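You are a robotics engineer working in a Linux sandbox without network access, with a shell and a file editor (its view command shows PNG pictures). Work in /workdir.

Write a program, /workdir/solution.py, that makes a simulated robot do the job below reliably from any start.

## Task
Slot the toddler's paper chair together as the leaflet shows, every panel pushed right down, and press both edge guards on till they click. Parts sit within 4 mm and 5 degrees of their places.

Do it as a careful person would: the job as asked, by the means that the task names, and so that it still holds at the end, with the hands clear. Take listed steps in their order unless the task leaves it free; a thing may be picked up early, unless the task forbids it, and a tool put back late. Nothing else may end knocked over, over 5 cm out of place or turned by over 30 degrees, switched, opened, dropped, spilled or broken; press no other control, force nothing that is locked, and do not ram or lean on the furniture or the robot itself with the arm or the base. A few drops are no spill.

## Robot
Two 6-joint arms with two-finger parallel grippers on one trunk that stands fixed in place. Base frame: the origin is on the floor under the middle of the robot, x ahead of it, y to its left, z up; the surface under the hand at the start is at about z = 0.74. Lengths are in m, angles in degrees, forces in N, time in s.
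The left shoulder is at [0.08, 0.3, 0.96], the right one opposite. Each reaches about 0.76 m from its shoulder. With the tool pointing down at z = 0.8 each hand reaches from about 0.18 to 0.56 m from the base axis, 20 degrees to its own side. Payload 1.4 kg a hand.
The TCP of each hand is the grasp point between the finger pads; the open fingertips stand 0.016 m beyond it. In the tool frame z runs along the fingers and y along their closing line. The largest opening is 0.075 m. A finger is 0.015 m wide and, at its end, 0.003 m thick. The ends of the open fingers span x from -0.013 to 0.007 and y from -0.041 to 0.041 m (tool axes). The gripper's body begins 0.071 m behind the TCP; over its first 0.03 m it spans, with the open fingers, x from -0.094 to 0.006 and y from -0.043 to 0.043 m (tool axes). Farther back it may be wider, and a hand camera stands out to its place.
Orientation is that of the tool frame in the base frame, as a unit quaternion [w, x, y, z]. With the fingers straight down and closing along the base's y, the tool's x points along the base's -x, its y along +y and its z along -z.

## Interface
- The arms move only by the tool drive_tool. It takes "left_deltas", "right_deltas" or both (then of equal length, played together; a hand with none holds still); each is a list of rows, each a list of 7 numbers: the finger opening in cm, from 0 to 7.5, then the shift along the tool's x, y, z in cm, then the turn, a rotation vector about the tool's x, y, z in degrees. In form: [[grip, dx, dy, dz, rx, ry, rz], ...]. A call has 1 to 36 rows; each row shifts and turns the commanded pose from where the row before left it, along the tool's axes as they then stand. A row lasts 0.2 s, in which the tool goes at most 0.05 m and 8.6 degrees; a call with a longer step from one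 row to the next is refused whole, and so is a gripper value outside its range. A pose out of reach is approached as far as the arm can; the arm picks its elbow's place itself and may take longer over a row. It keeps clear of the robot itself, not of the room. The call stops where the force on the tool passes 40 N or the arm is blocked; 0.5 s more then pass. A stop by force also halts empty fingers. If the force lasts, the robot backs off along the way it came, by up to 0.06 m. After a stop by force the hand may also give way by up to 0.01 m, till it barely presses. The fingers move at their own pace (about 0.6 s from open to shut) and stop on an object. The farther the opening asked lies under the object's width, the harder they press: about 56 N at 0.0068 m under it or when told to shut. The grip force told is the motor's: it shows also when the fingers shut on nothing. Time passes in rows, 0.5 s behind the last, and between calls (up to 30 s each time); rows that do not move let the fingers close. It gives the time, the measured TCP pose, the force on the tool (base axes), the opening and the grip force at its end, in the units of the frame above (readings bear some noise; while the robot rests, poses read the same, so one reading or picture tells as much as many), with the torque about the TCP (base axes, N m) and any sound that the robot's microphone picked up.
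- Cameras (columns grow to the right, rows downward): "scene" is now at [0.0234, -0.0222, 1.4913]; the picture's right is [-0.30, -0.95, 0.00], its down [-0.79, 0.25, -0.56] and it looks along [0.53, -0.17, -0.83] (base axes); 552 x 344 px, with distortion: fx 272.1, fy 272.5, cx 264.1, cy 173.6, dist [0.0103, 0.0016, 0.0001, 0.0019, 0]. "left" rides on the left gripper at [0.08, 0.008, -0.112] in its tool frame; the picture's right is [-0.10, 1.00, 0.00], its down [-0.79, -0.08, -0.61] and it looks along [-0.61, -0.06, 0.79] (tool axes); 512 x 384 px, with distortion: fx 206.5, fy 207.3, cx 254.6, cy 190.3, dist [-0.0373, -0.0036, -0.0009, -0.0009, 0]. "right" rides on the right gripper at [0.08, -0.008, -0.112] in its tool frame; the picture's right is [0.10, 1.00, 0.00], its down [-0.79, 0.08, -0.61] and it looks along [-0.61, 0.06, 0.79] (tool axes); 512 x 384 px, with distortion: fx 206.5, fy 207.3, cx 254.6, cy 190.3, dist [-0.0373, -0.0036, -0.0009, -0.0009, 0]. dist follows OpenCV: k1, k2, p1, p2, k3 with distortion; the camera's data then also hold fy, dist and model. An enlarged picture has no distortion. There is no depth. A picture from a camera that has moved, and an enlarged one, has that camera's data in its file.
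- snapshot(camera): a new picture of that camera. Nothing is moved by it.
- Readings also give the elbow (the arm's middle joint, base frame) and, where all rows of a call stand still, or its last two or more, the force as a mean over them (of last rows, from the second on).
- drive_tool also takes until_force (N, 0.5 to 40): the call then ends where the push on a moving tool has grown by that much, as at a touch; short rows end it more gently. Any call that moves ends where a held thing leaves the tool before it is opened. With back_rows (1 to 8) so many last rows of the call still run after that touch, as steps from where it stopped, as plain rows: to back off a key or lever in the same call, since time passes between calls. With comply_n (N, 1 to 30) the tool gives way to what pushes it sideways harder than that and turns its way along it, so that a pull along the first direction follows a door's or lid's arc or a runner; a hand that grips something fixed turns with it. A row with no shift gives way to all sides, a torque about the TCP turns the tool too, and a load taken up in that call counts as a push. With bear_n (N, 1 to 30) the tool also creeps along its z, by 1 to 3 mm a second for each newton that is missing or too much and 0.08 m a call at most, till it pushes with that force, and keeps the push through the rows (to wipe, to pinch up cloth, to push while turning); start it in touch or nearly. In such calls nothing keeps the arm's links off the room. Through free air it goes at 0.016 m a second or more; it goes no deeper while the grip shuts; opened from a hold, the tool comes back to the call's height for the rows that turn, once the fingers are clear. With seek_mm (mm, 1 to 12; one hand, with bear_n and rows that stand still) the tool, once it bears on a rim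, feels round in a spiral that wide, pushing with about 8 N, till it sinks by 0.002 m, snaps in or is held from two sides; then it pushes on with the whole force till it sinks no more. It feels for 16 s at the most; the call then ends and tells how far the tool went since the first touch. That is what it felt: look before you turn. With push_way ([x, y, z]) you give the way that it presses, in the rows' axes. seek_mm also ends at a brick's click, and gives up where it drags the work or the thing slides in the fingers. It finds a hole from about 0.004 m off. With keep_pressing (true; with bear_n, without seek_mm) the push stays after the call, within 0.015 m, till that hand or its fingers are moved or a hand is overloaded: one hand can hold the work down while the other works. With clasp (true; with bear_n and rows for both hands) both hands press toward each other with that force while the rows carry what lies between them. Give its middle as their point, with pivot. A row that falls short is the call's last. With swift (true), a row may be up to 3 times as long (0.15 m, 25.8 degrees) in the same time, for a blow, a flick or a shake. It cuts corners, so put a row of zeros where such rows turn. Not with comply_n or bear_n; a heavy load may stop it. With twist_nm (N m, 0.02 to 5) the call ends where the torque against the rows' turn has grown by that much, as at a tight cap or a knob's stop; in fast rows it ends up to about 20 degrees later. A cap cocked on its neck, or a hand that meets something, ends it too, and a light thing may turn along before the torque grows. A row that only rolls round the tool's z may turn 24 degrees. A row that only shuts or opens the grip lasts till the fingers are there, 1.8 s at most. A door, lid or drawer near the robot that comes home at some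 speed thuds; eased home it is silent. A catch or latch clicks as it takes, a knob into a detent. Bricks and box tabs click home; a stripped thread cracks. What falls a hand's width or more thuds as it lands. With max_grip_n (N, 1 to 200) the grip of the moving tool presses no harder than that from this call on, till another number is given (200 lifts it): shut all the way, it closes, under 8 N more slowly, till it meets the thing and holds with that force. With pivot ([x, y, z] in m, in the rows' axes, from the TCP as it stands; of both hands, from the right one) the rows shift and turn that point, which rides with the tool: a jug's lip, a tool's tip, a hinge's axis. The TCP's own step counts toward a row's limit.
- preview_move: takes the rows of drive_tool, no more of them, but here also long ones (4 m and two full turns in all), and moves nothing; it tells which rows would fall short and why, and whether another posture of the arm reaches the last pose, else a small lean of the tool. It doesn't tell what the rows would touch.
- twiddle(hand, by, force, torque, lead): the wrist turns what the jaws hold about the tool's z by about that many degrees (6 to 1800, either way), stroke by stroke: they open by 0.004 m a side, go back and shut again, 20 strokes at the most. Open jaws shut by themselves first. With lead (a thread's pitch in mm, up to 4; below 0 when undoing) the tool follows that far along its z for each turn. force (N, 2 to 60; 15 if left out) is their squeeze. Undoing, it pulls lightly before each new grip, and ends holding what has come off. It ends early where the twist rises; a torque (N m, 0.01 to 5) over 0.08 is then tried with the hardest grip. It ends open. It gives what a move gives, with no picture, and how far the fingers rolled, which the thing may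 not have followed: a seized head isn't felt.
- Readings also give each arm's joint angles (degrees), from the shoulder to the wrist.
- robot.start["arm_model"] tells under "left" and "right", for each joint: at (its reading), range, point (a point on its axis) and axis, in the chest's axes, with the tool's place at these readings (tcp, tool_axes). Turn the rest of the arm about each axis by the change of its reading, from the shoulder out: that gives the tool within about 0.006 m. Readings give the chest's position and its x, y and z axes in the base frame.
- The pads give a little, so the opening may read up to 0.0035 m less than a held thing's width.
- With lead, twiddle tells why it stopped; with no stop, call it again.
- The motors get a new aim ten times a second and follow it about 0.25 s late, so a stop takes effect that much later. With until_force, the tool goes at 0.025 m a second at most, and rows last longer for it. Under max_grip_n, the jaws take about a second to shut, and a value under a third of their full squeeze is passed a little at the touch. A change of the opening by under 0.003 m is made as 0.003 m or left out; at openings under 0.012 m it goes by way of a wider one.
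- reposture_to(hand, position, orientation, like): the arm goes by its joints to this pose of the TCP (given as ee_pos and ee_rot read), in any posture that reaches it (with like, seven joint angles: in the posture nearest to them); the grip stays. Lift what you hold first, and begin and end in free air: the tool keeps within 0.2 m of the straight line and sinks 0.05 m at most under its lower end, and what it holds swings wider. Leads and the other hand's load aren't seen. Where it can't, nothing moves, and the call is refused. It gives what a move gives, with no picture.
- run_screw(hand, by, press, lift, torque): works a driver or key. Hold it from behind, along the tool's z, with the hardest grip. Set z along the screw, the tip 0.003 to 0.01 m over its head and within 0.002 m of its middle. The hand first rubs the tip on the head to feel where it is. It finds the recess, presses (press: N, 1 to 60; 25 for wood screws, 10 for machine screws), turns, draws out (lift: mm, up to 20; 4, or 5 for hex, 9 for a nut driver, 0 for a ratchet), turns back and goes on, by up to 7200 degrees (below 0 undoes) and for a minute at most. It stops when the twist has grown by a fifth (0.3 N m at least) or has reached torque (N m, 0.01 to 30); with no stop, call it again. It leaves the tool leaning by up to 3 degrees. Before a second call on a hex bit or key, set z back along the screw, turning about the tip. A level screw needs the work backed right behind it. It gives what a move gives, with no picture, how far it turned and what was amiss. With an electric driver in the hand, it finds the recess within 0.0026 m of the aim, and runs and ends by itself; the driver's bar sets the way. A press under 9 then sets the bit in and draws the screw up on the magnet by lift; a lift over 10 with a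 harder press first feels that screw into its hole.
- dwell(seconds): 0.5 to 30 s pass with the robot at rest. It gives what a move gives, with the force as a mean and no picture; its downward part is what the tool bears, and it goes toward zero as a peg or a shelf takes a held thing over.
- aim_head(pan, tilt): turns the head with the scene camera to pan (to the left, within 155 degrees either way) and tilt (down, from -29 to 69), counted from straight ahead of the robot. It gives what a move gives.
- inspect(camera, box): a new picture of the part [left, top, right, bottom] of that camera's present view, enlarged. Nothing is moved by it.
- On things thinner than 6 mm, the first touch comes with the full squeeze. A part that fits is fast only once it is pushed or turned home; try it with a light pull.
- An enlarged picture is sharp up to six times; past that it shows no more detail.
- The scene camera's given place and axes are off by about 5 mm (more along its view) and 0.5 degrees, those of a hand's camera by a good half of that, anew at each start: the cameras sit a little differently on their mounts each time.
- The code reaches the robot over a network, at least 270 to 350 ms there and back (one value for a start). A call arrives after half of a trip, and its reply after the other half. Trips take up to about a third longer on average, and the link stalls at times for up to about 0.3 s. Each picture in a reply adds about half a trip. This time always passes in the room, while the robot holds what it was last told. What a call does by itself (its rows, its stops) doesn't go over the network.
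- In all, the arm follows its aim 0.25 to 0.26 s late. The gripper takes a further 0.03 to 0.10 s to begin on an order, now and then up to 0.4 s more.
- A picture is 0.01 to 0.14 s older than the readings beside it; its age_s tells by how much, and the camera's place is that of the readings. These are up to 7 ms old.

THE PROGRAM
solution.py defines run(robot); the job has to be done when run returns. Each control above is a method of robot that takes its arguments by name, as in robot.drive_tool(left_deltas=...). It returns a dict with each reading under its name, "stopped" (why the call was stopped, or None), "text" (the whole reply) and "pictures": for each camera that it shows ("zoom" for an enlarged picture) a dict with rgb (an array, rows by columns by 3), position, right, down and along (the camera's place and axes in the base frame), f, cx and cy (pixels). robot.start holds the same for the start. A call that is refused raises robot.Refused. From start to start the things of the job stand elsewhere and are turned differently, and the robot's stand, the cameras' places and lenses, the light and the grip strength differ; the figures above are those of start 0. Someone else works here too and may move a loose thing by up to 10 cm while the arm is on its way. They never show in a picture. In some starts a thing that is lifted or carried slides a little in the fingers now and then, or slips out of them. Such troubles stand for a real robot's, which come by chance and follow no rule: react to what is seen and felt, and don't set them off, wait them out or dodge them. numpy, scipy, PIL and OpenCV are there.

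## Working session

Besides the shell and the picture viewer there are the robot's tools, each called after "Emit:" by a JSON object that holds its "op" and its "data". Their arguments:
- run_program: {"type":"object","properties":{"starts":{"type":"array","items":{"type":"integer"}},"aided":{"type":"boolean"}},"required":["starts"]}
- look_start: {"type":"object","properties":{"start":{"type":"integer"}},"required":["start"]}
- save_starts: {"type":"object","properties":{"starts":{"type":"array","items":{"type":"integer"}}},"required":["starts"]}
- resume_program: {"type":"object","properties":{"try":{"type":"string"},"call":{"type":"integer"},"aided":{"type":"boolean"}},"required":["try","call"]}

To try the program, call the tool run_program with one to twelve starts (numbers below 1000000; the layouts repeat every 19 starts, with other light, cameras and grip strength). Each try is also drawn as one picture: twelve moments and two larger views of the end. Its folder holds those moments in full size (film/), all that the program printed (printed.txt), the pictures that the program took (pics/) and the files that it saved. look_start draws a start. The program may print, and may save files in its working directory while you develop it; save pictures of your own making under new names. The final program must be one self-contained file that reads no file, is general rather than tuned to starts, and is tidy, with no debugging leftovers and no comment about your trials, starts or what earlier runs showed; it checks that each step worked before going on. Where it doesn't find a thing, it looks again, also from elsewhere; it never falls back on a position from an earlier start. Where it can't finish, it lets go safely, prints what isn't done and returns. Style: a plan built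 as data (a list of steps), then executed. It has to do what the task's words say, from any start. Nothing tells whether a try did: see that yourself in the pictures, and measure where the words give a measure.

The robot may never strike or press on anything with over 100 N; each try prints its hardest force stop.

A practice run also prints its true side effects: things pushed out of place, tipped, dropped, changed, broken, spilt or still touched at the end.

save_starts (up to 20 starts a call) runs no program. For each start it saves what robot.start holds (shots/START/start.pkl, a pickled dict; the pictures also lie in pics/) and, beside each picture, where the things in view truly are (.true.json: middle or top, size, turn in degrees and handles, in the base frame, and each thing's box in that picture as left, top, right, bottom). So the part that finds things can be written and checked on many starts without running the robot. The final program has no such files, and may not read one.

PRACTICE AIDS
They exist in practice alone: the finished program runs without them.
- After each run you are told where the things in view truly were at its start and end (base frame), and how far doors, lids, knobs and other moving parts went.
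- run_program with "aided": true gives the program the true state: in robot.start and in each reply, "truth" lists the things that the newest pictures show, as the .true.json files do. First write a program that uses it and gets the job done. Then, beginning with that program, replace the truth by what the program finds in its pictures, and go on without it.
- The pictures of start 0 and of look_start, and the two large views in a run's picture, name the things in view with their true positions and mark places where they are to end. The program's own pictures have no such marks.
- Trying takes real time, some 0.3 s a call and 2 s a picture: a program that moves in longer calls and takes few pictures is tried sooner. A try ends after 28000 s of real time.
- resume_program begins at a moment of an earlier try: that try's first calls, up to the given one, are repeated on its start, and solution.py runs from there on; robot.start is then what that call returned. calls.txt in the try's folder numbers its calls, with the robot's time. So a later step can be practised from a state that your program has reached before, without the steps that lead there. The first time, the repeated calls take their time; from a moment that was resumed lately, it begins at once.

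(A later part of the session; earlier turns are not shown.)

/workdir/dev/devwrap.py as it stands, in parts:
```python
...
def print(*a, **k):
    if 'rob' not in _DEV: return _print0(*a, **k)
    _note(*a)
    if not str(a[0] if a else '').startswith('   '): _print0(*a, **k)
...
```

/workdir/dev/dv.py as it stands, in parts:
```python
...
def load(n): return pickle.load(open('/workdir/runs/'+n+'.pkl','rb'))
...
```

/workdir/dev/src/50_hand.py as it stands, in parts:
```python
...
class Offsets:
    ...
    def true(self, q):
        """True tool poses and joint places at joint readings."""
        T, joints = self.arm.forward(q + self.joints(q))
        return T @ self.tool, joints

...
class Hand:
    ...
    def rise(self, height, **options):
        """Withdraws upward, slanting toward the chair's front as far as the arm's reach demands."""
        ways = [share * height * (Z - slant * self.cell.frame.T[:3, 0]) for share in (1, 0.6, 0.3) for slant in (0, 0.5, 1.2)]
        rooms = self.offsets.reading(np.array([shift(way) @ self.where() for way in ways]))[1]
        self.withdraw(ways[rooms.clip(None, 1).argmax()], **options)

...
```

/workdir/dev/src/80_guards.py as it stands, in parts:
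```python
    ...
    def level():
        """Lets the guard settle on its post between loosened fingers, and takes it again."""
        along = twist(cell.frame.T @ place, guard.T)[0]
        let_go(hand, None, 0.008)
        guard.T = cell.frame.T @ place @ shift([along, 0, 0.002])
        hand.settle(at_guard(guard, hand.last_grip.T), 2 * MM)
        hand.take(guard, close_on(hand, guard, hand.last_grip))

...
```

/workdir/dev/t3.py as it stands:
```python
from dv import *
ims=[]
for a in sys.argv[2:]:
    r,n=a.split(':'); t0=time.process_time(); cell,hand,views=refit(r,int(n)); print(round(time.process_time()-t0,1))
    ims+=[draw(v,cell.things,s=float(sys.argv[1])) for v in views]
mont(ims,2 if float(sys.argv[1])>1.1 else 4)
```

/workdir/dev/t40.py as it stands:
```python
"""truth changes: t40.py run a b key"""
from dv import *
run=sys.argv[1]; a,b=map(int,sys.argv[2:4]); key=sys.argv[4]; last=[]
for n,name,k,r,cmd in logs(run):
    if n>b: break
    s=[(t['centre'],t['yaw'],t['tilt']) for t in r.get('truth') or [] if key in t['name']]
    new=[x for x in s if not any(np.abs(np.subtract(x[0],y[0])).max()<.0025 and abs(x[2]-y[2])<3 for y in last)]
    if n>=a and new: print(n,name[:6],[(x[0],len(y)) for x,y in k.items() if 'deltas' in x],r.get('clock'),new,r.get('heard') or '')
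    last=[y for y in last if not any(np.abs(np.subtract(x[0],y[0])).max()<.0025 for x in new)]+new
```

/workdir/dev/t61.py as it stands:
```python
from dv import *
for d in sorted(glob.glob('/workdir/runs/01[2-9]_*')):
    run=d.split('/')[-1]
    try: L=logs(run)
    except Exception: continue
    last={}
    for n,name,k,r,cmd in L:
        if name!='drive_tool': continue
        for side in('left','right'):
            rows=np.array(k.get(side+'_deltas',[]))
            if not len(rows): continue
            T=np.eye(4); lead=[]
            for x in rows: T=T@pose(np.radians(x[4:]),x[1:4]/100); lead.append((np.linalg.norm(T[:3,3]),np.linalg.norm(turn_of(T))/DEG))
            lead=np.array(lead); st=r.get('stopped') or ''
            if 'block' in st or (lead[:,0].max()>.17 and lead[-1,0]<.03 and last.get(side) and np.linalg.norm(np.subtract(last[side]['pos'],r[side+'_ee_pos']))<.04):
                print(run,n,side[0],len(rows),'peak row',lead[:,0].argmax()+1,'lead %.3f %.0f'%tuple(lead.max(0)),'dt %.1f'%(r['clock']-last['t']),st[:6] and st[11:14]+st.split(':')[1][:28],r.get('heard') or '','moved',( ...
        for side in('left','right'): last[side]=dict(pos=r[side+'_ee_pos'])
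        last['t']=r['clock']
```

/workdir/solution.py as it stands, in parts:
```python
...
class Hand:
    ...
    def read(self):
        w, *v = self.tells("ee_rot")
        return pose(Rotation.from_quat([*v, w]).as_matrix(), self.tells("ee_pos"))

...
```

```bash
cd /workdir/dev; cat build.py; python3 build.py x6.py; cp -r src src_020
python3 -c "
import ast;ast.parse(open('/workdir/solution.py').read())"
```

```text
"""build.py [experiment.py] [runfolder:tag ...]: writes /workdir/solution.py; 'final' = no dev code"""
import sys,glob,base64,re
src=''.join(open(f).read() for f in sorted(glob.glob('/workdir/dev/src/[1-9]*.py')))
a=sys.argv[1:]
if a[0]!='final':
    src+=open('/workdir/dev/devwrap.py').read()
    cks=[]
    for x in a[1:]:
        r,t=x.split(':'); d='/workdir/runs/'+r; n=re.findall(r'== checkpoint %s call (\d+)'%t,open(d+'/notes.txt').read())[-1]
        cks.append((base64.b64encode(open(d+'/ck_%s.pkl'%t,'rb').read()),int(n))); print('resume',r,'at call',n)
    src+="_CK = %r\n"%cks
    src+=open('/workdir/dev/'+a[0]).read()
open('/workdir/solution.py','w').write(src.rstrip()+'\n')
```

Emit:
{"op": "run_program", "data": {"starts": [47,29,34,73], "aided": true}}

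```text
start 47: the program ran to its end; ended at 2007 s after 1208 calls; force stops 0; side effects: tc seat0 on the floor; picture: runs/020_start47/film.png
truly, at the start (base frame, m): toddler chair frame middle [0.566, -0.082, 0.912], turned -89.0 degrees; slotted cross bar middle [0.528, 0.141, 0.794], turned 2.0 degrees; slotted cross bar middle [0.528, 0.107, 0.794], turned 2.0 degrees; seat rib middle [0.565, 0.244, 0.784], turned 2.0 degrees; seat rib middle [0.566, 0.21, 0.784], turned 2.0 degrees; seat rib middle [0.567, 0.176, 0.784], turned 2.0 degrees; back slat middle [0.523, 0.311, 0.775], turned 2.0 degrees; back slat middle [0.524, 0.277, 0.775], turned 2.0 degrees; back slat middle [0.522, 0.345, 0.775], turned 2.0 degrees; seat channel middle [0.569, -0.341, 0.775], turned -9.0 degrees; seat channel middle [0.558, -0.412, 0.775], turned -9.0 degrees; seat channel middle [0.547, -0.483, 0.775], turned -9.0 degrees; seat channel middle [0.536, -0.554, 0.775], turned -9.0 degrees; edge guard middle [0.405, 0.235, 0.757], turned -88.0 degrees; edge guard middle [0.394, 0.184, 0.755], turned -128.0 degrees; panel stand middle [0.525, 0.226, 0.752], turned -88.0 degrees
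truly, at the end (base frame, m): toddler chair frame middle [0.381, -0.098, 0.912], turned -92.0 degrees; slotted cross bar middle [0.273, -0.092, 0.849], turned -92.0 degrees; slotted cross bar middle [0.423, -0.099, 0.849], turned -92.0 degrees; seat rib middle [0.351, -0.036, 0.859], turned -2.0 degrees; seat rib middle [0.348, -0.096, 0.859], turned -2.0 degrees; seat rib middle [0.345, -0.156, 0.859], turned -2.0 degrees; back slat middle [0.464, -0.102, 0.936], turned -92.0 degrees; back slat middle [0.508, -0.091, 1.06], turned -92.0 degrees; seat channel middle [0.273, -0.094, 0.873], turned 88.0 degrees; seat channel middle [0.323, -0.096, 0.873], turned 88.0 degrees; seat channel middle [0.372, -0.098, 0.874], turned 88.0 degrees; edge guard middle [0.405, 0.236, 0.757], turned -88.0 degrees; edge guard middle [0.394, 0.185, 0.755], turned -140.0 degrees
channel: the channel slipped out of the right hand
channel: the channel is not found
channel: the channel is not found
channel: the channel is not found
channel: no way is found to get hold of the channel
channel: the channel is not found
Not done: channel
TRUE in place 8 worst 2.3 ; off: [' guard [  3 283  15] 15 90']
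yellow slat: the yellow slat slipped out of the left hand
yellow slat: the yellow slat is not found
yellow slat: the yellow slat is not found
yellow slat: the yellow slat is not found
yellow slat: the yellow slat is not found
Not done: yellow slat
TRUE in place 9 worst 2.3 ; off: ['k slat [-224  201 -691] -27 90', 'hannel [-412 -426 -716] 2 90', ' guard [  3 283  15] 29 90']
red slat: the frame is not where it was
red slat: the frame is not found
red slat: the frame is not found
red slat: the frame is not found
red slat: the frame is not found
Not done: red slat
TRUE in place 9 worst 2.3 ; off: ['k slat [127  11 320] 0 0', ' guard [  3 283  15] 42 90']
TRUE in place 9 worst 2.3 ; off: ['k slat [127  11 320] 0 0', ' guard [  3 283  15] 42 90']

start 29: the program ran to its end; ended at 1264 s after 881 calls; force stops 0; side effects: none; picture: runs/020_start29/film.png
truly, at the start (base frame, m): toddler chair frame middle [0.428, -0.059, 0.912], turned -88.0 degrees; slotted cross bar middle [0.374, 0.181, 0.794], turned -8.0 degrees; slotted cross bar middle [0.369, 0.147, 0.794], turned -8.0 degrees; seat rib middle [0.428, 0.276, 0.784], turned -8.0 degrees; seat rib middle [0.423, 0.242, 0.784], turned -8.0 degrees; seat rib middle [0.419, 0.209, 0.784], turned -8.0 degrees; back slat middle [0.398, 0.349, 0.775], turned -8.0 degrees; back slat middle [0.393, 0.315, 0.775], turned -8.0 degrees; back slat middle [0.403, 0.383, 0.775], turned -8.0 degrees; seat channel middle [0.403, -0.249, 0.775], turned 3.0 degrees; seat channel middle [0.408, -0.321, 0.775], turned 3.0 degrees; seat channel middle [0.412, -0.393, 0.775], turned 3.0 degrees; seat channel middle [0.417, -0.464, 0.775], turned 3.0 degrees; edge guard middle [0.233, 0.283, 0.755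], turned 169.0 degrees; edge guard middle [0.262, 0.247, 0.757], turned -98.0 degrees; panel stand middle [0.386, 0.265, 0.752], turned -98.0 degrees
truly, at the end (base frame, m): toddler chair frame middle [0.411, -0.045, 0.912], turned -82.0 degrees; seat rib middle [0.37, 0.01, 0.859], turned 8.0 degrees; seat rib middle [0.379, -0.05, 0.859], turned 8.0 degrees; seat rib middle [0.387, -0.109, 0.859], turned 8.0 degrees; back slat middle [0.494, -0.034, 0.936], turned -82.0 degrees; back slat middle [0.516, -0.03, 0.99], turned -82.0 degrees; back slat middle [0.538, -0.028, 1.044], turned -82.0 degrees; seat channel middle [0.305, -0.06, 0.874], turned 98.0 degrees; seat channel middle [0.354, -0.054, 0.874], turned 98.0 degrees; seat channel middle [0.404, -0.047, 0.874], turned 98.0 degrees; seat channel middle [0.453, -0.039, 0.874], turned 98.0 degrees; edge guard middle [0.233, 0.282, 0.755], turned 169.0 degrees; edge guard middle [0.558, -0.146, 1.081], turned -82.0 degrees; orange t-shirt middle [0.521, 0.668, 0.776], its own corners (two of the hem, then the upper outer ends) [[0.525, 0.589, 0.745], [0.517, 0.661, 0.745], [0.619, 0.717, 0.745], [0.444, 0.613, 0.745]], the middle of its top edge [0.543, 0.752, 0.749], 20% lying open; garment tub middle [0.53, 0.665, 0.782], turned 0.0 degrees; seat board middle [0.41, -0.357, 0.744], turned -87.0 degrees
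rear bar: the rear bar slipped out of the left hand
channel: the channel slipped out of the right hand
guard: the right hand does not come to rest in its place
guard: the left arm cannot reach there
guard: the left hand does not come to rest in its place
guard: the left hand met something on its way to the guard
guard: the left hand met something on its way to the guard
Not done: guard
TRUE in place 11 worst 1.7 ; off: [' guard [-131  349   15] -19 90']
done
TRUE in place 11 worst 1.7 ; off: [' guard [-131  349   15] -19 90']

start 34: the program ran to its end; ended at 1213 s after 825 calls; force stops 0; side effects: none; picture: runs/020_start34/film.png
truly, at the start (base frame, m): toddler chair frame middle [0.475, -0.088, 0.912], turned -97.0 degrees; slotted cross bar middle [0.461, 0.136, 0.794], turned 2.0 degrees; slotted cross bar middle [0.463, 0.102, 0.794], turned 2.0 degrees; seat rib middle [0.497, 0.24, 0.784], turned 2.0 degrees; seat rib middle [0.498, 0.206, 0.784], turned 2.0 degrees; seat rib middle [0.5, 0.172, 0.784], turned 2.0 degrees; back slat middle [0.454, 0.306, 0.775], turned 2.0 degrees; back slat middle [0.456, 0.272, 0.775], turned 2.0 degrees; back slat middle [0.453, 0.34, 0.775], turned 2.0 degrees; seat channel middle [0.44, -0.33, 0.775], turned 6.0 degrees; seat channel middle [0.448, -0.401, 0.775], turned 6.0 degrees; seat channel middle [0.456, -0.473, 0.775], turned 6.0 degrees; seat channel middle [0.47, -0.566, 0.775], turned 19.0 degrees; edge guard middle [0.337, 0.229, 0.757], turned -88.0 degrees; edge guard middle [0.339, 0.181, 0.757], turned -88.0 degrees; panel stand middle [0.458, 0.221, 0.752], turned -88.0 degrees
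truly, at the end (base frame, m): toddler chair frame middle [0.408, -0.091, 0.912], turned -85.0 degrees; seat rib middle [0.37, -0.035, 0.859], turned 5.0 degrees; seat rib middle [0.375, -0.094, 0.859], turned 4.0 degrees; seat rib middle [0.381, -0.154, 0.859], turned 4.0 degrees; back slat middle [0.491, -0.085, 0.936], turned -85.0 degrees; back slat middle [0.513, -0.083, 0.99], turned -85.0 degrees; back slat middle [0.536, -0.081, 1.044], turned -85.0 degrees; seat channel middle [0.301, -0.1, 0.874], turned 95.0 degrees; seat channel middle [0.351, -0.097, 0.874], turned 95.0 degrees; seat channel middle [0.4, -0.092, 0.874], turned 95.0 degrees; seat channel middle [0.45, -0.088, 0.874], turned 95.0 degrees; edge guard middle [0.549, -0.2, 1.081], turned 95.0 degrees; edge guard middle [0.527, 0.068, 0.746], turned 119.0 degrees; seat board middle [0.452, -0.437, 0.744], turned -84.0 degrees; orange t-shirt middle [0.571, 0.618, 0.776], its own corners (two of the hem, then the upper outer ends) [[0.575, 0.539, 0.745], [0.567, 0.611, 0.745], [0.669, 0.667, 0.745], [0.494, 0.563, 0.745]], the middle of its top edge [0.593, 0.702, 0.749], 20% lying open
right rib: the right rib is not seen right down in its slots
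left rib: the left rib slipped out of the left hand
left rib: the frame is not where it was
red slat: the red slat slipped out of the left hand
guard: the guard slipped out of the left hand
guard: the guard is not found
guard: the guard is not found
guard: the guard is not found
guard: the guard is not found
guard: the guard is not found
Not done: guard
TRUE in place 11 worst 1.6 ; off: [' guard [132 148   6] 24 90']
done
TRUE in place 11 worst 1.6 ; off: [' guard [132 148   6] 24 90']

start 73: the program ran to its end; ended at 1289 s after 867 calls; force stops 0; side effects: none; picture: runs/020_start73/film.png
truly, at the start (base frame, m): toddler chair frame middle [0.493, 0.143, 0.912], turned -89.0 degrees; slotted cross bar middle [0.514, 0.347, 0.794], turned -1.0 degrees; slotted cross bar middle [0.513, 0.313, 0.794], turned -1.0 degrees; seat rib middle [0.556, 0.448, 0.784], turned -1.0 degrees; seat rib middle [0.555, 0.414, 0.784], turned -1.0 degrees; seat rib middle [0.554, 0.38, 0.784], turned -1.0 degrees; back slat middle [0.517, 0.517, 0.775], turned -1.0 degrees; back slat middle [0.517, 0.483, 0.775], turned -1.0 degrees; back slat middle [0.518, 0.551, 0.775], turned -1.0 degrees; seat channel middle [0.474, -0.103, 0.771], turned -173.0 degrees; seat channel middle [0.499, -0.223, 0.775], turned 1.0 degrees; seat channel middle [0.501, -0.295, 0.775], turned 1.0 degrees; seat channel middle [0.502, -0.367, 0.775], turned 1.0 degrees; edge guard middle [0.416, 0.433, 0.755], turned 71.0 degrees; edge guard middle [0.368, 0.394, 0.755], turned -176.0 degrees; seat board middle [0.5, -0.259, 0.744], turned -89.0 degrees
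truly, at the end (base frame, m): toddler chair frame middle [0.413, 0.098, 0.912], turned -89.0 degrees; seat rib middle [0.378, 0.157, 0.859], turned 1.0 degrees; seat rib middle [0.38, 0.097, 0.859], turned 1.0 degrees; seat rib middle [0.381, 0.037, 0.859], turned 1.0 degrees; back slat middle [0.495, 0.1, 0.936], turned -89.0 degrees; back slat middle [0.518, 0.1, 0.99], turned -89.0 degrees; back slat middle [0.539, 0.101, 1.044], turned -89.0 degrees; seat channel middle [0.305, 0.095, 0.874], turned -89.0 degrees; seat channel middle [0.354, 0.096, 0.874], turned 91.0 degrees; seat channel middle [0.404, 0.098, 0.874], turned 91.0 degrees; seat channel middle [0.454, 0.099, 0.874], turned 91.0 degrees; edge guard middle [0.541, 0.221, 1.081], turned -89.0 degrees; edge guard middle [0.547, -0.019, 1.081], turned 91.0 degrees; panel stand middle [0.515, 0.431, 0.752], turned -91.0 degrees
channel: the channel slipped out of the right hand
green slat: the green slat slipped out of the right hand
done
TRUE in place 12 worst 1.7 ; off: []
```

```bash
cd /workdir/runs/020_start29; awk '/#### 13/{f=1} f' notes.txt | grep -v "^   channel \[\|   found\|guesses" | cut -c1-200 | head -120
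```

```text
   #### 13 guard
   fits [0.73 0.78 0.91 0.48]
   guard 0.91 [0.239 0.283 0.746] 168 [ 0. -1.  0.]
   fits [0.89 0.75 0.63 0.55]
   guard 0.89 [0.266 0.243 0.758] 172 [0. 0. 1.]
   move left 0.013 [ 0.34 -0.   -0.94] [-0.115  0.03   0.168] -140 [-0.  0.  1.]
obs 664 l hand -2.1 2.8 -8.2 -0.6 -0.9 -0.2 | hold  | all 0.81/340 0.77/264 part 0.94/52 0.80/41 | fr -0.5 -0.7
obs 670 l hand 1.1 0.6 -1.1 -0.1 0.1 -0.1 | hold  | all 0.82/285 0.80/247 part 0.94/52 0.85/40 | fr -0.1 -0.0
obs 681 l hand -2.0 -2.0 -9.3 -0.3 -0.3 -0.0 | hold 0.2 0.8 0.6 0.2 0.0 -0.0 | all 0.84/605 0.82/504 part 0.57/40 0.77/30 | fr 0.5 0.8 -
obs 686 l hand -0.4 1.0 0.0 -0.3 -0.0 -0.0 | hold 0.2 0.2 0.2 0.1 0.0 -0.0 | all 0.86/563 0.81/484 part 0.65/40 0.83/35 | fr -0.0 0.0 
   fits [0.74 0.79 0.91 0.5 ]
   guard 0.91 [0.239 0.283 0.746] 168 [ 0. -1.  0.]
   fits [0.85 0.61 0.73 0.52]
   guard 0.85 [ 0.292 -0.036  0.908] -134 [0. 0. 1.]
   move right 0.013 [-0.77  0.   -0.64] [ 0.132 -0.12   0.34 ] 180 [-0.  0.  1.]
obs 698 r hand -3.9 3.8 -0.7 0.2 0.3 -0.1 | hold  | all 0.67/816 0.83/372 part 0.86/96 0.00/0 | fr -0.1 -0.4
obs 703 r hand -0.5 1.4 -0.2 -0.1 0.0 -0.1 | hold  | all 0.64/834 0.84/376 part 0.83/87 0.00/0 | fr 0.1 0.0 -
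   watch left [-14. 293.  92.] [ 27.  14.  70.  11.  70. -31.] 3.6 20
obs 716 r hand -2.1 -0.1 -1.0 0.4 0.8 0.1 | hold 2.3 0.4 1.0 -0.2 -3.1 0.0 | all 0.60/210 0.77/201 part 0.75/57 0.69/13 | fr -0.3 1.0 
obs 719 l hand -0.2 -1.0 -0.3 0.7 -0.3 -0.2 | hold  | all 0.72/224 0.76/219 part 0.28/32 0.50/18 | fr -0.0 0.2 
   measured 0.71 ['0.47/15', '0.87/15', '0.77/22']
obs 727 r hand 0.9 0.6 -0.7 0.1 0.7 0.2 | hold 0.3 0.1 0.2 -0.3 -0.7 -0.0 | all 0.62/220 0.79/221 part 0.64/53 0.80/5 | fr -0.2 0.2 
obs 730 l hand -0.0 -0.1 -0.1 0.2 -0.2 -0.1 | hold  | all 0.77/272 0.78/227 part 0.47/34 0.80/5 | fr -0.1 -0.0
   measured 0.85 ['1.00/17', '0.76/17', '0.67/6']
   lowered 18 [-0.8  0.4 17.3 -0.1 -0.1 -0. ]
   lowered 15 [-0.3  0.3 14.1 -0.1  0.   0.2]
   lowered 1 [-0.1 -0.1  2.5  0.2  0.2 -0. ]
obs 740 l hand -0.5 -1.0 -0.4 -0.3 0.0 0.1 | hold  | all 0.73/266 0.83/252 part 0.78/32 0.50/2 | fr 1.4 -0.7 
   measured 0.83 ['1.00/16', '0.72/18', '0.50/2']
   press on [ 1.4 -0.3  2.4  0.2  0.3 -0.3] [-1.4, -0.2, -1.1] 
   TEST WEAK
   press 27 [ 1.3  0.5  2.   0.1  0.7 -0.5] [0.8, -0.1, -0.4] 
obs 744 l hand -0.3 -0.4 -0.4 -0.1 0.0 0.1 | hold  | all 0.73/268 0.82/253 part 0.82/34 0.00/2 | fr -0.0 -0.1
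   measured 0.83 ['1.00/16', '0.76/17', '0.00/2']
   press on [ 1.3  0.4  1.7  0.1  0.8 -0.5] [0.8, -0.1, -0.4] 
obs 751 l hand -0.1 -0.3 -0.1 -0.0 -0.0 0.1 | hold  | all 0.72/269 0.79/268 part 0.73/41 0.50/8 | fr 0.1 0.1 0
   measured 0.89 ['1.00/18', '0.86/21', '0.75/8']
   press on [ 0.9 -0.   1.7  0.1 -0.2 -0.2] [-1.0, 0.0, -0.9] 
call 752 drive_tool ['heard: snap', 'stops so far: 1', 'stopped in row 10 (right hand): the arm was blocked; the commanded pose is now the measured one']
   press 33 [-3.5 -2.2  0.8 -0.   0.2  0.3] [0.6, -0.5, 0.7] snap
== checkpoint 13 call 755 clock 1054.6 01:14:56
   #### 14 guard
   fits [0.74 0.79 0.91 0.5 ]
   guard 0.91 [0.239 0.283 0.746] 167 [ 0. -1.  0.]
   move right 0.036 [-0.    0.87 -0.5 ] [-0.115  0.03   0.168] -100 [0. 0. 1.]
obs 763 r hand 6.9 -0.8 9.4 -0.0 0.5 0.2 | hold  | all 0.78/288 0.00/0 part 0.71/68 0.00/0 | fr 0.0 0.0 -
obs 768 r hand 0.8 -1.4 0.5 0.1 0.1 0.0 | hold  | all 0.80/316 1.00/4 part 0.74/68 0.00/0 | fr 0.0 0.0 -
obs 775 r hand 0.3 0.2 0.5 -0.1 0.0 -0.1 | hold  | all 0.74/361 0.60/5 part 0.66/68 0.00/0 | fr 0.0 0.0 -
obs 780 r hand 1.0 0.1 1.3 -0.0 0.1 0.0 | hold  | all 0.75/372 0.64/14 part 0.72/68 0.00/0 | fr 0.0 -0.0 
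guard: the right hand does not come to rest in its place
   fits [0.74 0.79 0.91 0.49]
   guard 0.91 [0.239 0.283 0.746] 167 [ 0. -1.  0.]
   move left 0.036 [-0.    0.87 -0.5 ] [-0.115  0.03   0.168] -80 [0. 0. 1.]
obs 794 l hand 0.5 -13.5 4.8 1.0 0.5 -0.7 | hold  | all 0.86/318 0.80/92 part 0.72/68 0.00/0 | fr 0.0 -0.0 
obs 799 l hand -2.1 -0.1 1.4 0.0 -0.1 -0.1 | hold  | all 0.83/368 0.81/58 part 0.80/70 0.00/0 | fr 0.0 0.0 0
obs 803 l hand -1.2 -1.5 -0.1 0.2 -0.1 -0.2 | hold  | all 0.84/365 0.75/57 part 0.74/70 0.00/0 | fr 0.0 0.0 0
obs 807 l hand -1.3 -0.6 -0.1 0.1 -0.1 -0.1 | hold  | all 0.82/348 0.76/49 part 0.67/70 0.00/0 | fr 0.0 0.0 0
guard: the left arm cannot reach there
   fits [0.74 0.78 0.91 0.5 ]
   guard 0.91 [0.239 0.283 0.746] 168 [ 0. -1.  0.]
   move left 0.036 [-0.    0.87 -0.5 ] [0.132 0.12  0.34 ] -180 [-0.  0.  1.]
obs 819 l hand 1.8 0.6 0.5 -0.2 0.1 0.2 | hold  | all 0.84/363 0.80/90 part 0.73/66 0.00/0 | fr 0.0 -0.0 
obs 824 l hand 1.1 -0.4 -1.0 0.1 0.1 0.2 | hold  | all 0.81/344 0.77/88 part 0.72/68 0.00/0 | fr -0.0 0.0 
obs 828 l hand -0.9 0.0 0.4 -0.1 -0.1 -0.2 | hold  | all 0.82/359 0.75/71 part 0.73/70 0.00/0 | fr -0.0 0.0 
obs 832 l hand -0.6 -0.5 -0.1 0.1 0.0 -0.1 | hold  | all 0.83/350 0.79/52 part 0.69/70 0.00/0 | fr 0.0 0.0 -
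guard: the left hand does not come to rest in its place
   fits [0.74 0.79 0.91 0.49]
   guard 0.91 [0.239 0.283 0.746] 168 [ 0. -1.  0.]
   move left 0.036 [-0.    0.87 -0.5 ] [0.132 0.12  0.34 ] -180 [-0.  0.  1.]
obs 845 l hand 0.9 0.3 0.5 -0.1 0.0 0.1 | hold  | all 0.83/368 0.79/91 part 0.74/66 0.00/0 | fr -0.0 0.0 
obs 851 l hand 0.8 0.3 -0.5 0.0 0.1 0.2 | hold  | all 0.80/347 0.81/89 part 0.69/70 0.00/0 | fr 0.0 0.0 0
call 853 drive_tool ['stops so far: 1', "stopped in row 2 (left hand): the force on the tool changed by as much as was asked; the commanded pose now lies on the row's line, as far along as the tool go
guard: the left hand met something on its way to the guard
call 855 drive_tool ['stops so far: 1']
   fits [0.74 0.79 0.91 0.49]
   guard 0.91 [0.239 0.282 0.746] 168 [ 0. -1.  0.]
   move left 0.036 [-0.    0.87 -0.5 ] [0.132 0.12  0.34 ] -180 [-0.  0.  1.]
obs 866 l hand -0.1 -0.2 0.4 -0.0 -0.0 -0.1 | hold  | all 0.81/365 0.79/90 part 0.67/66 0.00/0 | fr 0.0 0.0 -
obs 873 l hand 0.5 -0.0 -0.4 -0.0 0.1 -0.0 | hold  | all 0.81/344 0.81/93 part 0.71/68 0.00/0 | fr 0.0 0.0 -
call 876 drive_tool ['stops so far: 1', "stopped in row 2 (left hand): the force on the tool changed by as much as was asked; the commanded pose now lies on the row's line, as far along as the tool go
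guard: the left hand met something on its way to the guard
Not done: guard
TRUE in place 11 worst 1.7 ; off: [' guard [-131  349   15] -19 90']
== checkpoint 14 call 880 clock 1263.0 01:22:42
   #### 15 whole chair
done
TRUE in place 11 worst 1.7 ; off: [' guard [-131  349   15] -19 90']
```

```bash
cd /workdir/dev; sed -i "s#runs/01\[2-9\]_\*#runs/'+sys.argv[1]+'_*#" t61.py; python3 t61.py 020 | cut -c1-200; grep -h "press\|TEST W" ../runs/020_start{34,73}/notes.txt | cut -c1-120; python3 - <<'EOF'
import json
for n in (10,0,3):
    t=json.load(open(f'/workdir/shots/{n}/pics/000_scene.true.json'))['things']
    print([(x['name'],x.get('centre'),x.get('size'),x.get('yaw')) for x in t if 'stand' in x['name'] or 'board' in x['name'] or 'guard' in x['name']])
EOF
python3 t3.py 1.5 020_start29:794
```

```text
020_start29 752 r 16 peak row 7 lead 0.219 51 dt 4.8 row the arm was blocked; the co snap moved [ 4.  3. -1.] F [0.6, -0.5, 0.7]
020_start34 773 r 16 peak row 7 lead 0.222 51 dt 6.5  snap moved [ 0.  1. -2.] F [-0.8, -0.6, -0.7]
020_start73 755 r 16 peak row 7 lead 0.243 52 dt 4.7 row the arm was blocked; the co snap moved [ 4.  2. -0.] F [1.8, -0.3, 2.1]
020_start73 839 l 14 peak row 6 lead 0.187 42 dt 5.7   moved [-0. -1. -1.] F [1.6, -0.3, 0.4]
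020_start73 849 l 16 peak row 7 lead 0.216 50 dt 6.4  snap moved [ 1.  1. -1.] F [-2.8, 0.0, -2.4]
   press on [ 0.7 -0.8  1.2  0.3  1.5 -0.6] [1.2, 0.6, 0.4] 
   TEST WEAK
   press 27 [ 0.2  0.8  0.5  0.2  1.5 -0.6] [-0.3, -0.1, 0.4] 
   press on [ 0.3  0.8  0.7  0.2  1.5 -0.6] [-0.3, -0.1, 0.4] 
   press on [-0.1  0.5  4.5  0.1 -0.5 -0.1] [-0.1, -0.7, 0.2] 
   press 33 [-0.1 -0.8  2.7 -0.1 -0.9 -0.1] [-0.8, -0.6, -0.7] snap
   press on [-0.1  0.6  1.6  0.1 -0.5 -0.3] [0.6, -0.6, 1.2] 
   TEST WEAK
   press 27 [ 0.2 -0.1  2.   0.3 -0.7 -0.7] [-2.1, -1.3, 0.1] 
   press on [-0.2  0.1  1.7  0.3 -0.9 -0.8] [-2.1, -1.3, 0.1] 
   press on [ 0.2  1.2  0.6  0.   0.1 -0.1] [-1.0, -0.5, 0.1] 
   press 33 [ 4.5  3.3  0.6 -0.1 -1.1 -0.2] [1.8, -0.3, 2.1] snap
   press on [-0.1 -0.9  1.1 -0.   1.   0. ] [1.9, -0.6, 0.4] 
   press 27 [ 0.3  0.3  0.2  0.1  1.  -0. ] [1.6, -0.3, 0.4] 
   press on [-0.5  0.4  1.6  0.1  1.3 -0.1] [1.6, -0.3, 0.4] 
   press on [-0.4  0.2  1.6 -0.  -0.1 -0.1] [-0.2, 0.2, -0.2] 
   press 33 [-1.2 -0.9  0.3 -0.3 -0.3 -0. ] [-2.8, 0.0, -2.4] snap
[('edge guard', [0.233, 0.283, 0.755], [0.013, 0.036, 0.017], 169.0), ('edge guard', [0.262, 0.247, 0.757], [0.013, 0.036, 0.017], -98.0), ('panel stand', [0.386, 0.265, 0.752], [0.28, 0.31, 0.025], -98.0)]
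[('edge guard', [0.277, 0.244, 0.755], [0.013, 0.036, 0.017], 25.0), ('edge guard', [0.278, 0.171, 0.755], [0.013, 0.036, 0.017], -66.0), ('panel stand', [0.408, 0.217, 0.752], [0.28, 0.31, 0.025], -94.0)]
[('edge guard', [0.236, 0.43, 0.755], [0.013, 0.036, 0.017], -98.0), ('edge guard', [0.245, 0.383, 0.757], [0.013, 0.036, 0.017], -92.0), ('seat board', [0.379, -0.223, 0.744], [0.28, 0.31, 0.009], -90.0)]
020_start29 794 0.5 -13.5 4.8 1.0 0.5 -0.7 [array([  0.87, 255.  ]), array([ 0.79, 63.  ]), array([ 0.8, 92. ])]
1.5
```

View /workdir/pics/m.png

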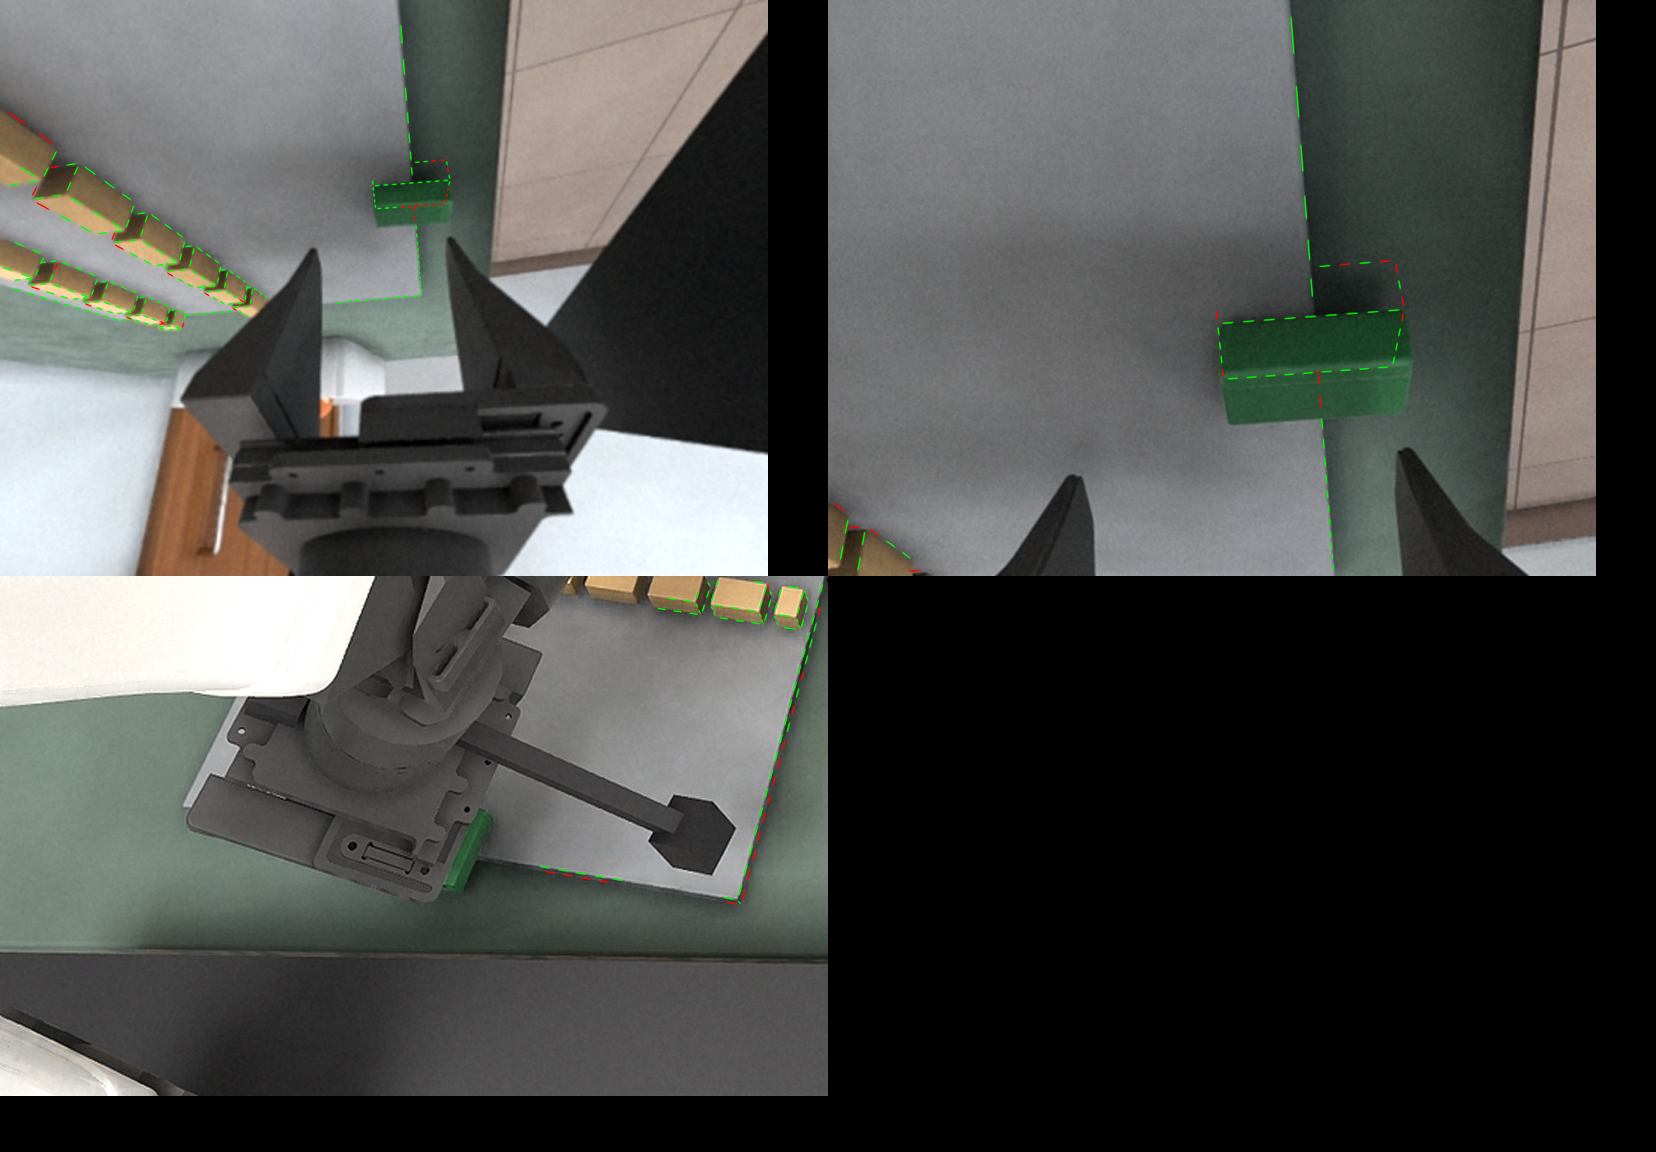

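```bash
cd /workdir/runs/020_start47; awk '/#### 6/{f=1} f' notes.txt | grep -v "^   channel \[\|guesses\|lowered" | cut -c1-190 | head -46; cd ../../dev; python3 t40.py 020_start47 0 420 channel | cut -c1-220
```

```text
   #### 6 channel
   grip right 12 0 20 0
obs 249 r hand 0.3 5.0 -2.4 -0.2 -0.1 0.4 | hold  | all 0.96/238 0.69/644 part 0.98/53 0.92/144 | fr -0.2 -0.3
obs 253 r hand 0.6 1.4 -0.9 -0.0 -0.0 -0.0 | hold  | all 0.96/219 0.72/611 part 0.98/55 0.89/127 | fr -0.7 0.9 
obs 258 r hand 0.2 -0.8 -0.8 0.0 -0.0 0.2 | hold  | all 0.98/179 0.71/520 part 1.00/57 0.89/88 | fr -0.1 0.0 
obs 262 r hand -0.3 -0.9 -0.2 0.1 -0.1 0.2 | hold 1.4 -0.6 0.9 0.0 0.0 0.1 | all 0.98/173 0.74/374 part 0.77/48 0.79/118 | fr 0.2 0.0 0
   TEST DROP ('channel', 'carry', 1, 8) 22
call 263 drive_tool ['heard: thud']
channel: the channel slipped out of the right hand
   found frame 0.77
   found stand 0.89
   glimpsed channel -18 [ 0.424 -0.096  0.873]
   found frame 0.77
   found stand 0.88
   glimpsed channel -30 [ 0.423 -0.098  0.874]
   watch right [   6. -154.  244.] [-21.  22.  84.  60.  81. -56.] 10.3 20
obs 287 r hand -1.4 -4.4 1.1 -0.9 0.1 0.6 | hold  | all 0.74/1009 0.64/832 part 0.00/0 0.00/0 | fr 0.3 0.1 -
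   found frame 0.78
   found stand 0.9
   glimpsed channel -29 [ 0.425 -0.098  0.873]
   watch right [   6. -154.  244.] [-20.  20.  87.  58.  81. -56.] 10.3 20
obs 302 r hand 0.7 -0.2 -0.0 -0.0 0.0 -0.0 | hold  | all 0.74/1004 0.64/717 part 0.00/0 0.00/0 | fr 0.2 -0.4 
   grip right 12 0 20 0
obs 306 r hand -0.3 1.0 0.1 -0.1 -0.1 -0.0 | hold  | all 0.96/197 0.79/492 part 1.00/54 0.95/150 | fr -0.4 -0.0
obs 310 r hand -0.4 1.7 0.3 -0.0 -0.1 -0.2 | hold  | all 0.95/174 0.79/484 part 1.00/54 0.94/149 | fr -0.1 0.1 
obs 317 r hand 0.0 -0.6 0.2 0.1 0.0 0.1 | hold  | all 0.94/147 0.77/426 part 0.96/57 0.97/119 | fr -0.1 -0.0
obs 321 r hand -0.2 -0.5 0.0 -0.2 -0.0 0.1 | hold -0.2 -0.6 -1.5 -0.4 0.0 0.1 | all 0.95/119 0.73/262 part 1.00/49 0.93/120 | fr 0.0 -0.4 
obs 324 r hand 19.2 2.1 1.5 0.3 1.1 0.2 | hold -1.5 1.5 0.5 -0.3 0.0 0.2 | all 0.71/621 0.76/568 part 0.96/52 0.98/93 | fr 0.2 0.4 -
obs 330 r hand 0.2 1.2 0.5 -0.1 0.1 -0.1 | hold 0.4 -0.4 -0.1 -0.0 -0.1 0.0 | all 0.73/538 0.77/563 part 1.00/51 0.98/98 | fr 0.1 0.1 -
obs 342 r hand 0.0 0.8 -0.2 0.0 0.0 -0.0 | hold  | all 0.80/670 0.84/609 part 0.00/0 0.00/0 | fr 0.1 -0.2 
   seated 0.95 [-0.3 -0.1  0.1 -0.2  0.1 -0. ]
== checkpoint 6 call 342 clock 548.3 00:46:51
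   #### 7 channel
   grip right 12 0 25 0
obs 345 r hand 0.2 2.5 1.3 -0.2 0.1 -0.1 | hold  | all 0.98/125 0.85/372 part 1.00/52 0.97/153 | fr -0.3 0.1 
obs 352 r hand -0.2 0.3 0.4 0.0 -0.0 0.0 | hold  | all 0.94/127 0.86/361 part 1.00/53 0.95/150 | fr -0.3 0.1 
obs 357 r hand -0.6 0.1 -0.3 -0.0 -0.1 0.1 | hold  | all 0.96/114 0.83/314 part 0.96/57 0.95/123 | fr 0.1 -0.0 
obs 361 r hand 0.7 -1.2 -0.3 -0.1 0.1 0.2 | hold 0.9 -0.5 1.1 -0.2 0.0 -0.0 | all 1.00/42 0.79/170 part 0.98/52 0.95/112 | fr 0.3 0.1 0
obs 364 r hand 0.8 1.0 0.7 -0.2 0.2 -0.0 | hold -0.1 1.4 1.0 -0.5 -0.5 -0.2 | all 0.74/518 0.82/624 part 0.90/52 0.92/108 | fr 0.4 -0.2 
obs 368 r hand -0.2 -0.5 0.2 -0.0 0.1 -0.1 | hold -0.9 -0.1 -1.1 0.3 0.6 0.2 | all 0.75/442 0.83/653 part 0.98/52 0.93/113 | fr -0.0 -0.0
obs 379 r hand 0.4 -0.0 0.4 0.1 -0.1 0.2 | hold  | all 0.80/635 0.85/751 part 0.00/0 0.00/0 | fr -0.1 -0.0
   seated 0.96 [-0.1 -0.2  0.3  0.1  0.2 -0.1]
== checkpoint 7 call 379 clock 599.3 00:49:28
   #### 8 channel
   grip right 12 0 30 0
obs 382 r hand 0.3 1.6 1.1 -0.2 0.1 -0.0 | hold  | all 1.00/51 0.97/139 part 1.00/51 0.97/133 | fr -0.3 0.3 
1 drive_ [('l', 13), ('r', 13)] 3.3 [([0.569, -0.341, 0.775], -9.0, 0), ([0.558, -0.412, 0.775], -9.0, 0), ([0.547, -0.483, 0.775], -9.0, 0), ([0.536, -0.554, 0.775], -9.0, 0)] 
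260 drive_ [('r', 4)] 410.9 [([0.567, -0.341, 0.87], -9.0, 1)] 
262 inspec [] None [([0.567, -0.341, 0.873], -9.0, 1)] 
263 drive_ [('r', 10)] 416.9 [([0.096, -0.515, 0.191], -20.0, 95)] thud
264 drive_ [('r', 1)] 420.0 [([-0.046, -0.509, 0.024], 0.0, 90)] 
319 drive_ [('r', 4)] 520.3 [([0.558, -0.413, 0.87], -8.0, 1)] 
322 drive_ [('r', 20)] 528.9 [([0.26, -0.115, 0.959], 88.0, 1)] 
325 drive_ [('r', 2)] 532.2 [([0.272, -0.096, 0.937], 88.0, 0)] 
326 drive_ [('r', 1)] 533.3 [([0.271, -0.094, 0.934], 88.0, 1)] 
334 drive_ [('r', 1)] 541.2 [([0.274, -0.091, 0.93], 88.0, 0)] 
335 drive_ [('r', 1)] 542.3 [([0.272, -0.092, 0.924], 87.0, 1)] 
336 drive_ [('r', 1)] 543.4 [([0.272, -0.094, 0.908], 87.0, 0)] 
337 drive_ [('r', 1)] 544.4 [([0.272, -0.094, 0.903], 88.0, 0)] 
338 drive_ [('r', 1)] 545.5 [([0.273, -0.093, 0.891], 88.0, 0)] 
339 drive_ [('r', 1)] 546.8 [([0.273, -0.094, 0.873], 88.0, 0)] 
359 drive_ [('r', 4)] 573.8 [([0.547, -0.484, 0.869], -9.0, 1)] 
362 drive_ [('r', 22)] 583.3 [([0.314, -0.096, 0.955], 87.0, 0)] 
365 drive_ [('r', 2)] 586.2 [([0.323, -0.096, 0.935], 88.0, 0)] 
371 drive_ [('r', 1)] 592.1 [([0.322, -0.096, 0.93], 87.0, 0)] 
372 drive_ [('r', 2)] 593.3 [([0.323, -0.095, 0.909], 88.0, 0)] 
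373 drive_ [('r', 1)] 594.4 [([0.322, -0.096, 0.902], 88.0, 0)] 
375 drive_ [('r', 1)] 596.5 [([0.271, -0.094, 0.874], 88.0, 4), ([0.323, -0.096, 0.891], 88.0, 0)] 
376 drive_ [('r', 1)] 597.8 [([0.27, -0.094, 0.873], 88.0, 0), ([0.321, -0.096, 0.873], 88.0, 1)] 
393 drive_ [('r', 4)] 620.2 [([0.536, -0.554, 0.87], -9.0, 1)] 
396 drive_ [('r', 17)] 628.2 [([0.363, -0.1, 0.955], 88.0, 0)] 
399 drive_ [('r', 2)] 631.1 [([0.373, -0.096, 0.937], 88.0, 0)] 
400 drive_ [('r', 1)] 632.2 [([0.371, -0.096, 0.932], 88.0, 0)] 
401 drive_ [('r', 1)] 633.3 [([0.37, -0.096, 0.936], 88.0, 1)] 
407 drive_ [('r', 2)] 639.4 [([0.373, -0.097, 0.909], 88.0, 0)] 
408 drive_ [('r', 1)] 640.5 [([0.372, -0.099, 0.902], 87.0, 0)] 
409 drive_ [('r', 1)] 641.5 [([0.373, -0.097, 0.891], 88.0, 0)] 
410 drive_ [('r', 1)] 642.8 [([0.372, -0.098, 0.874], 88.0, 0)] 
```

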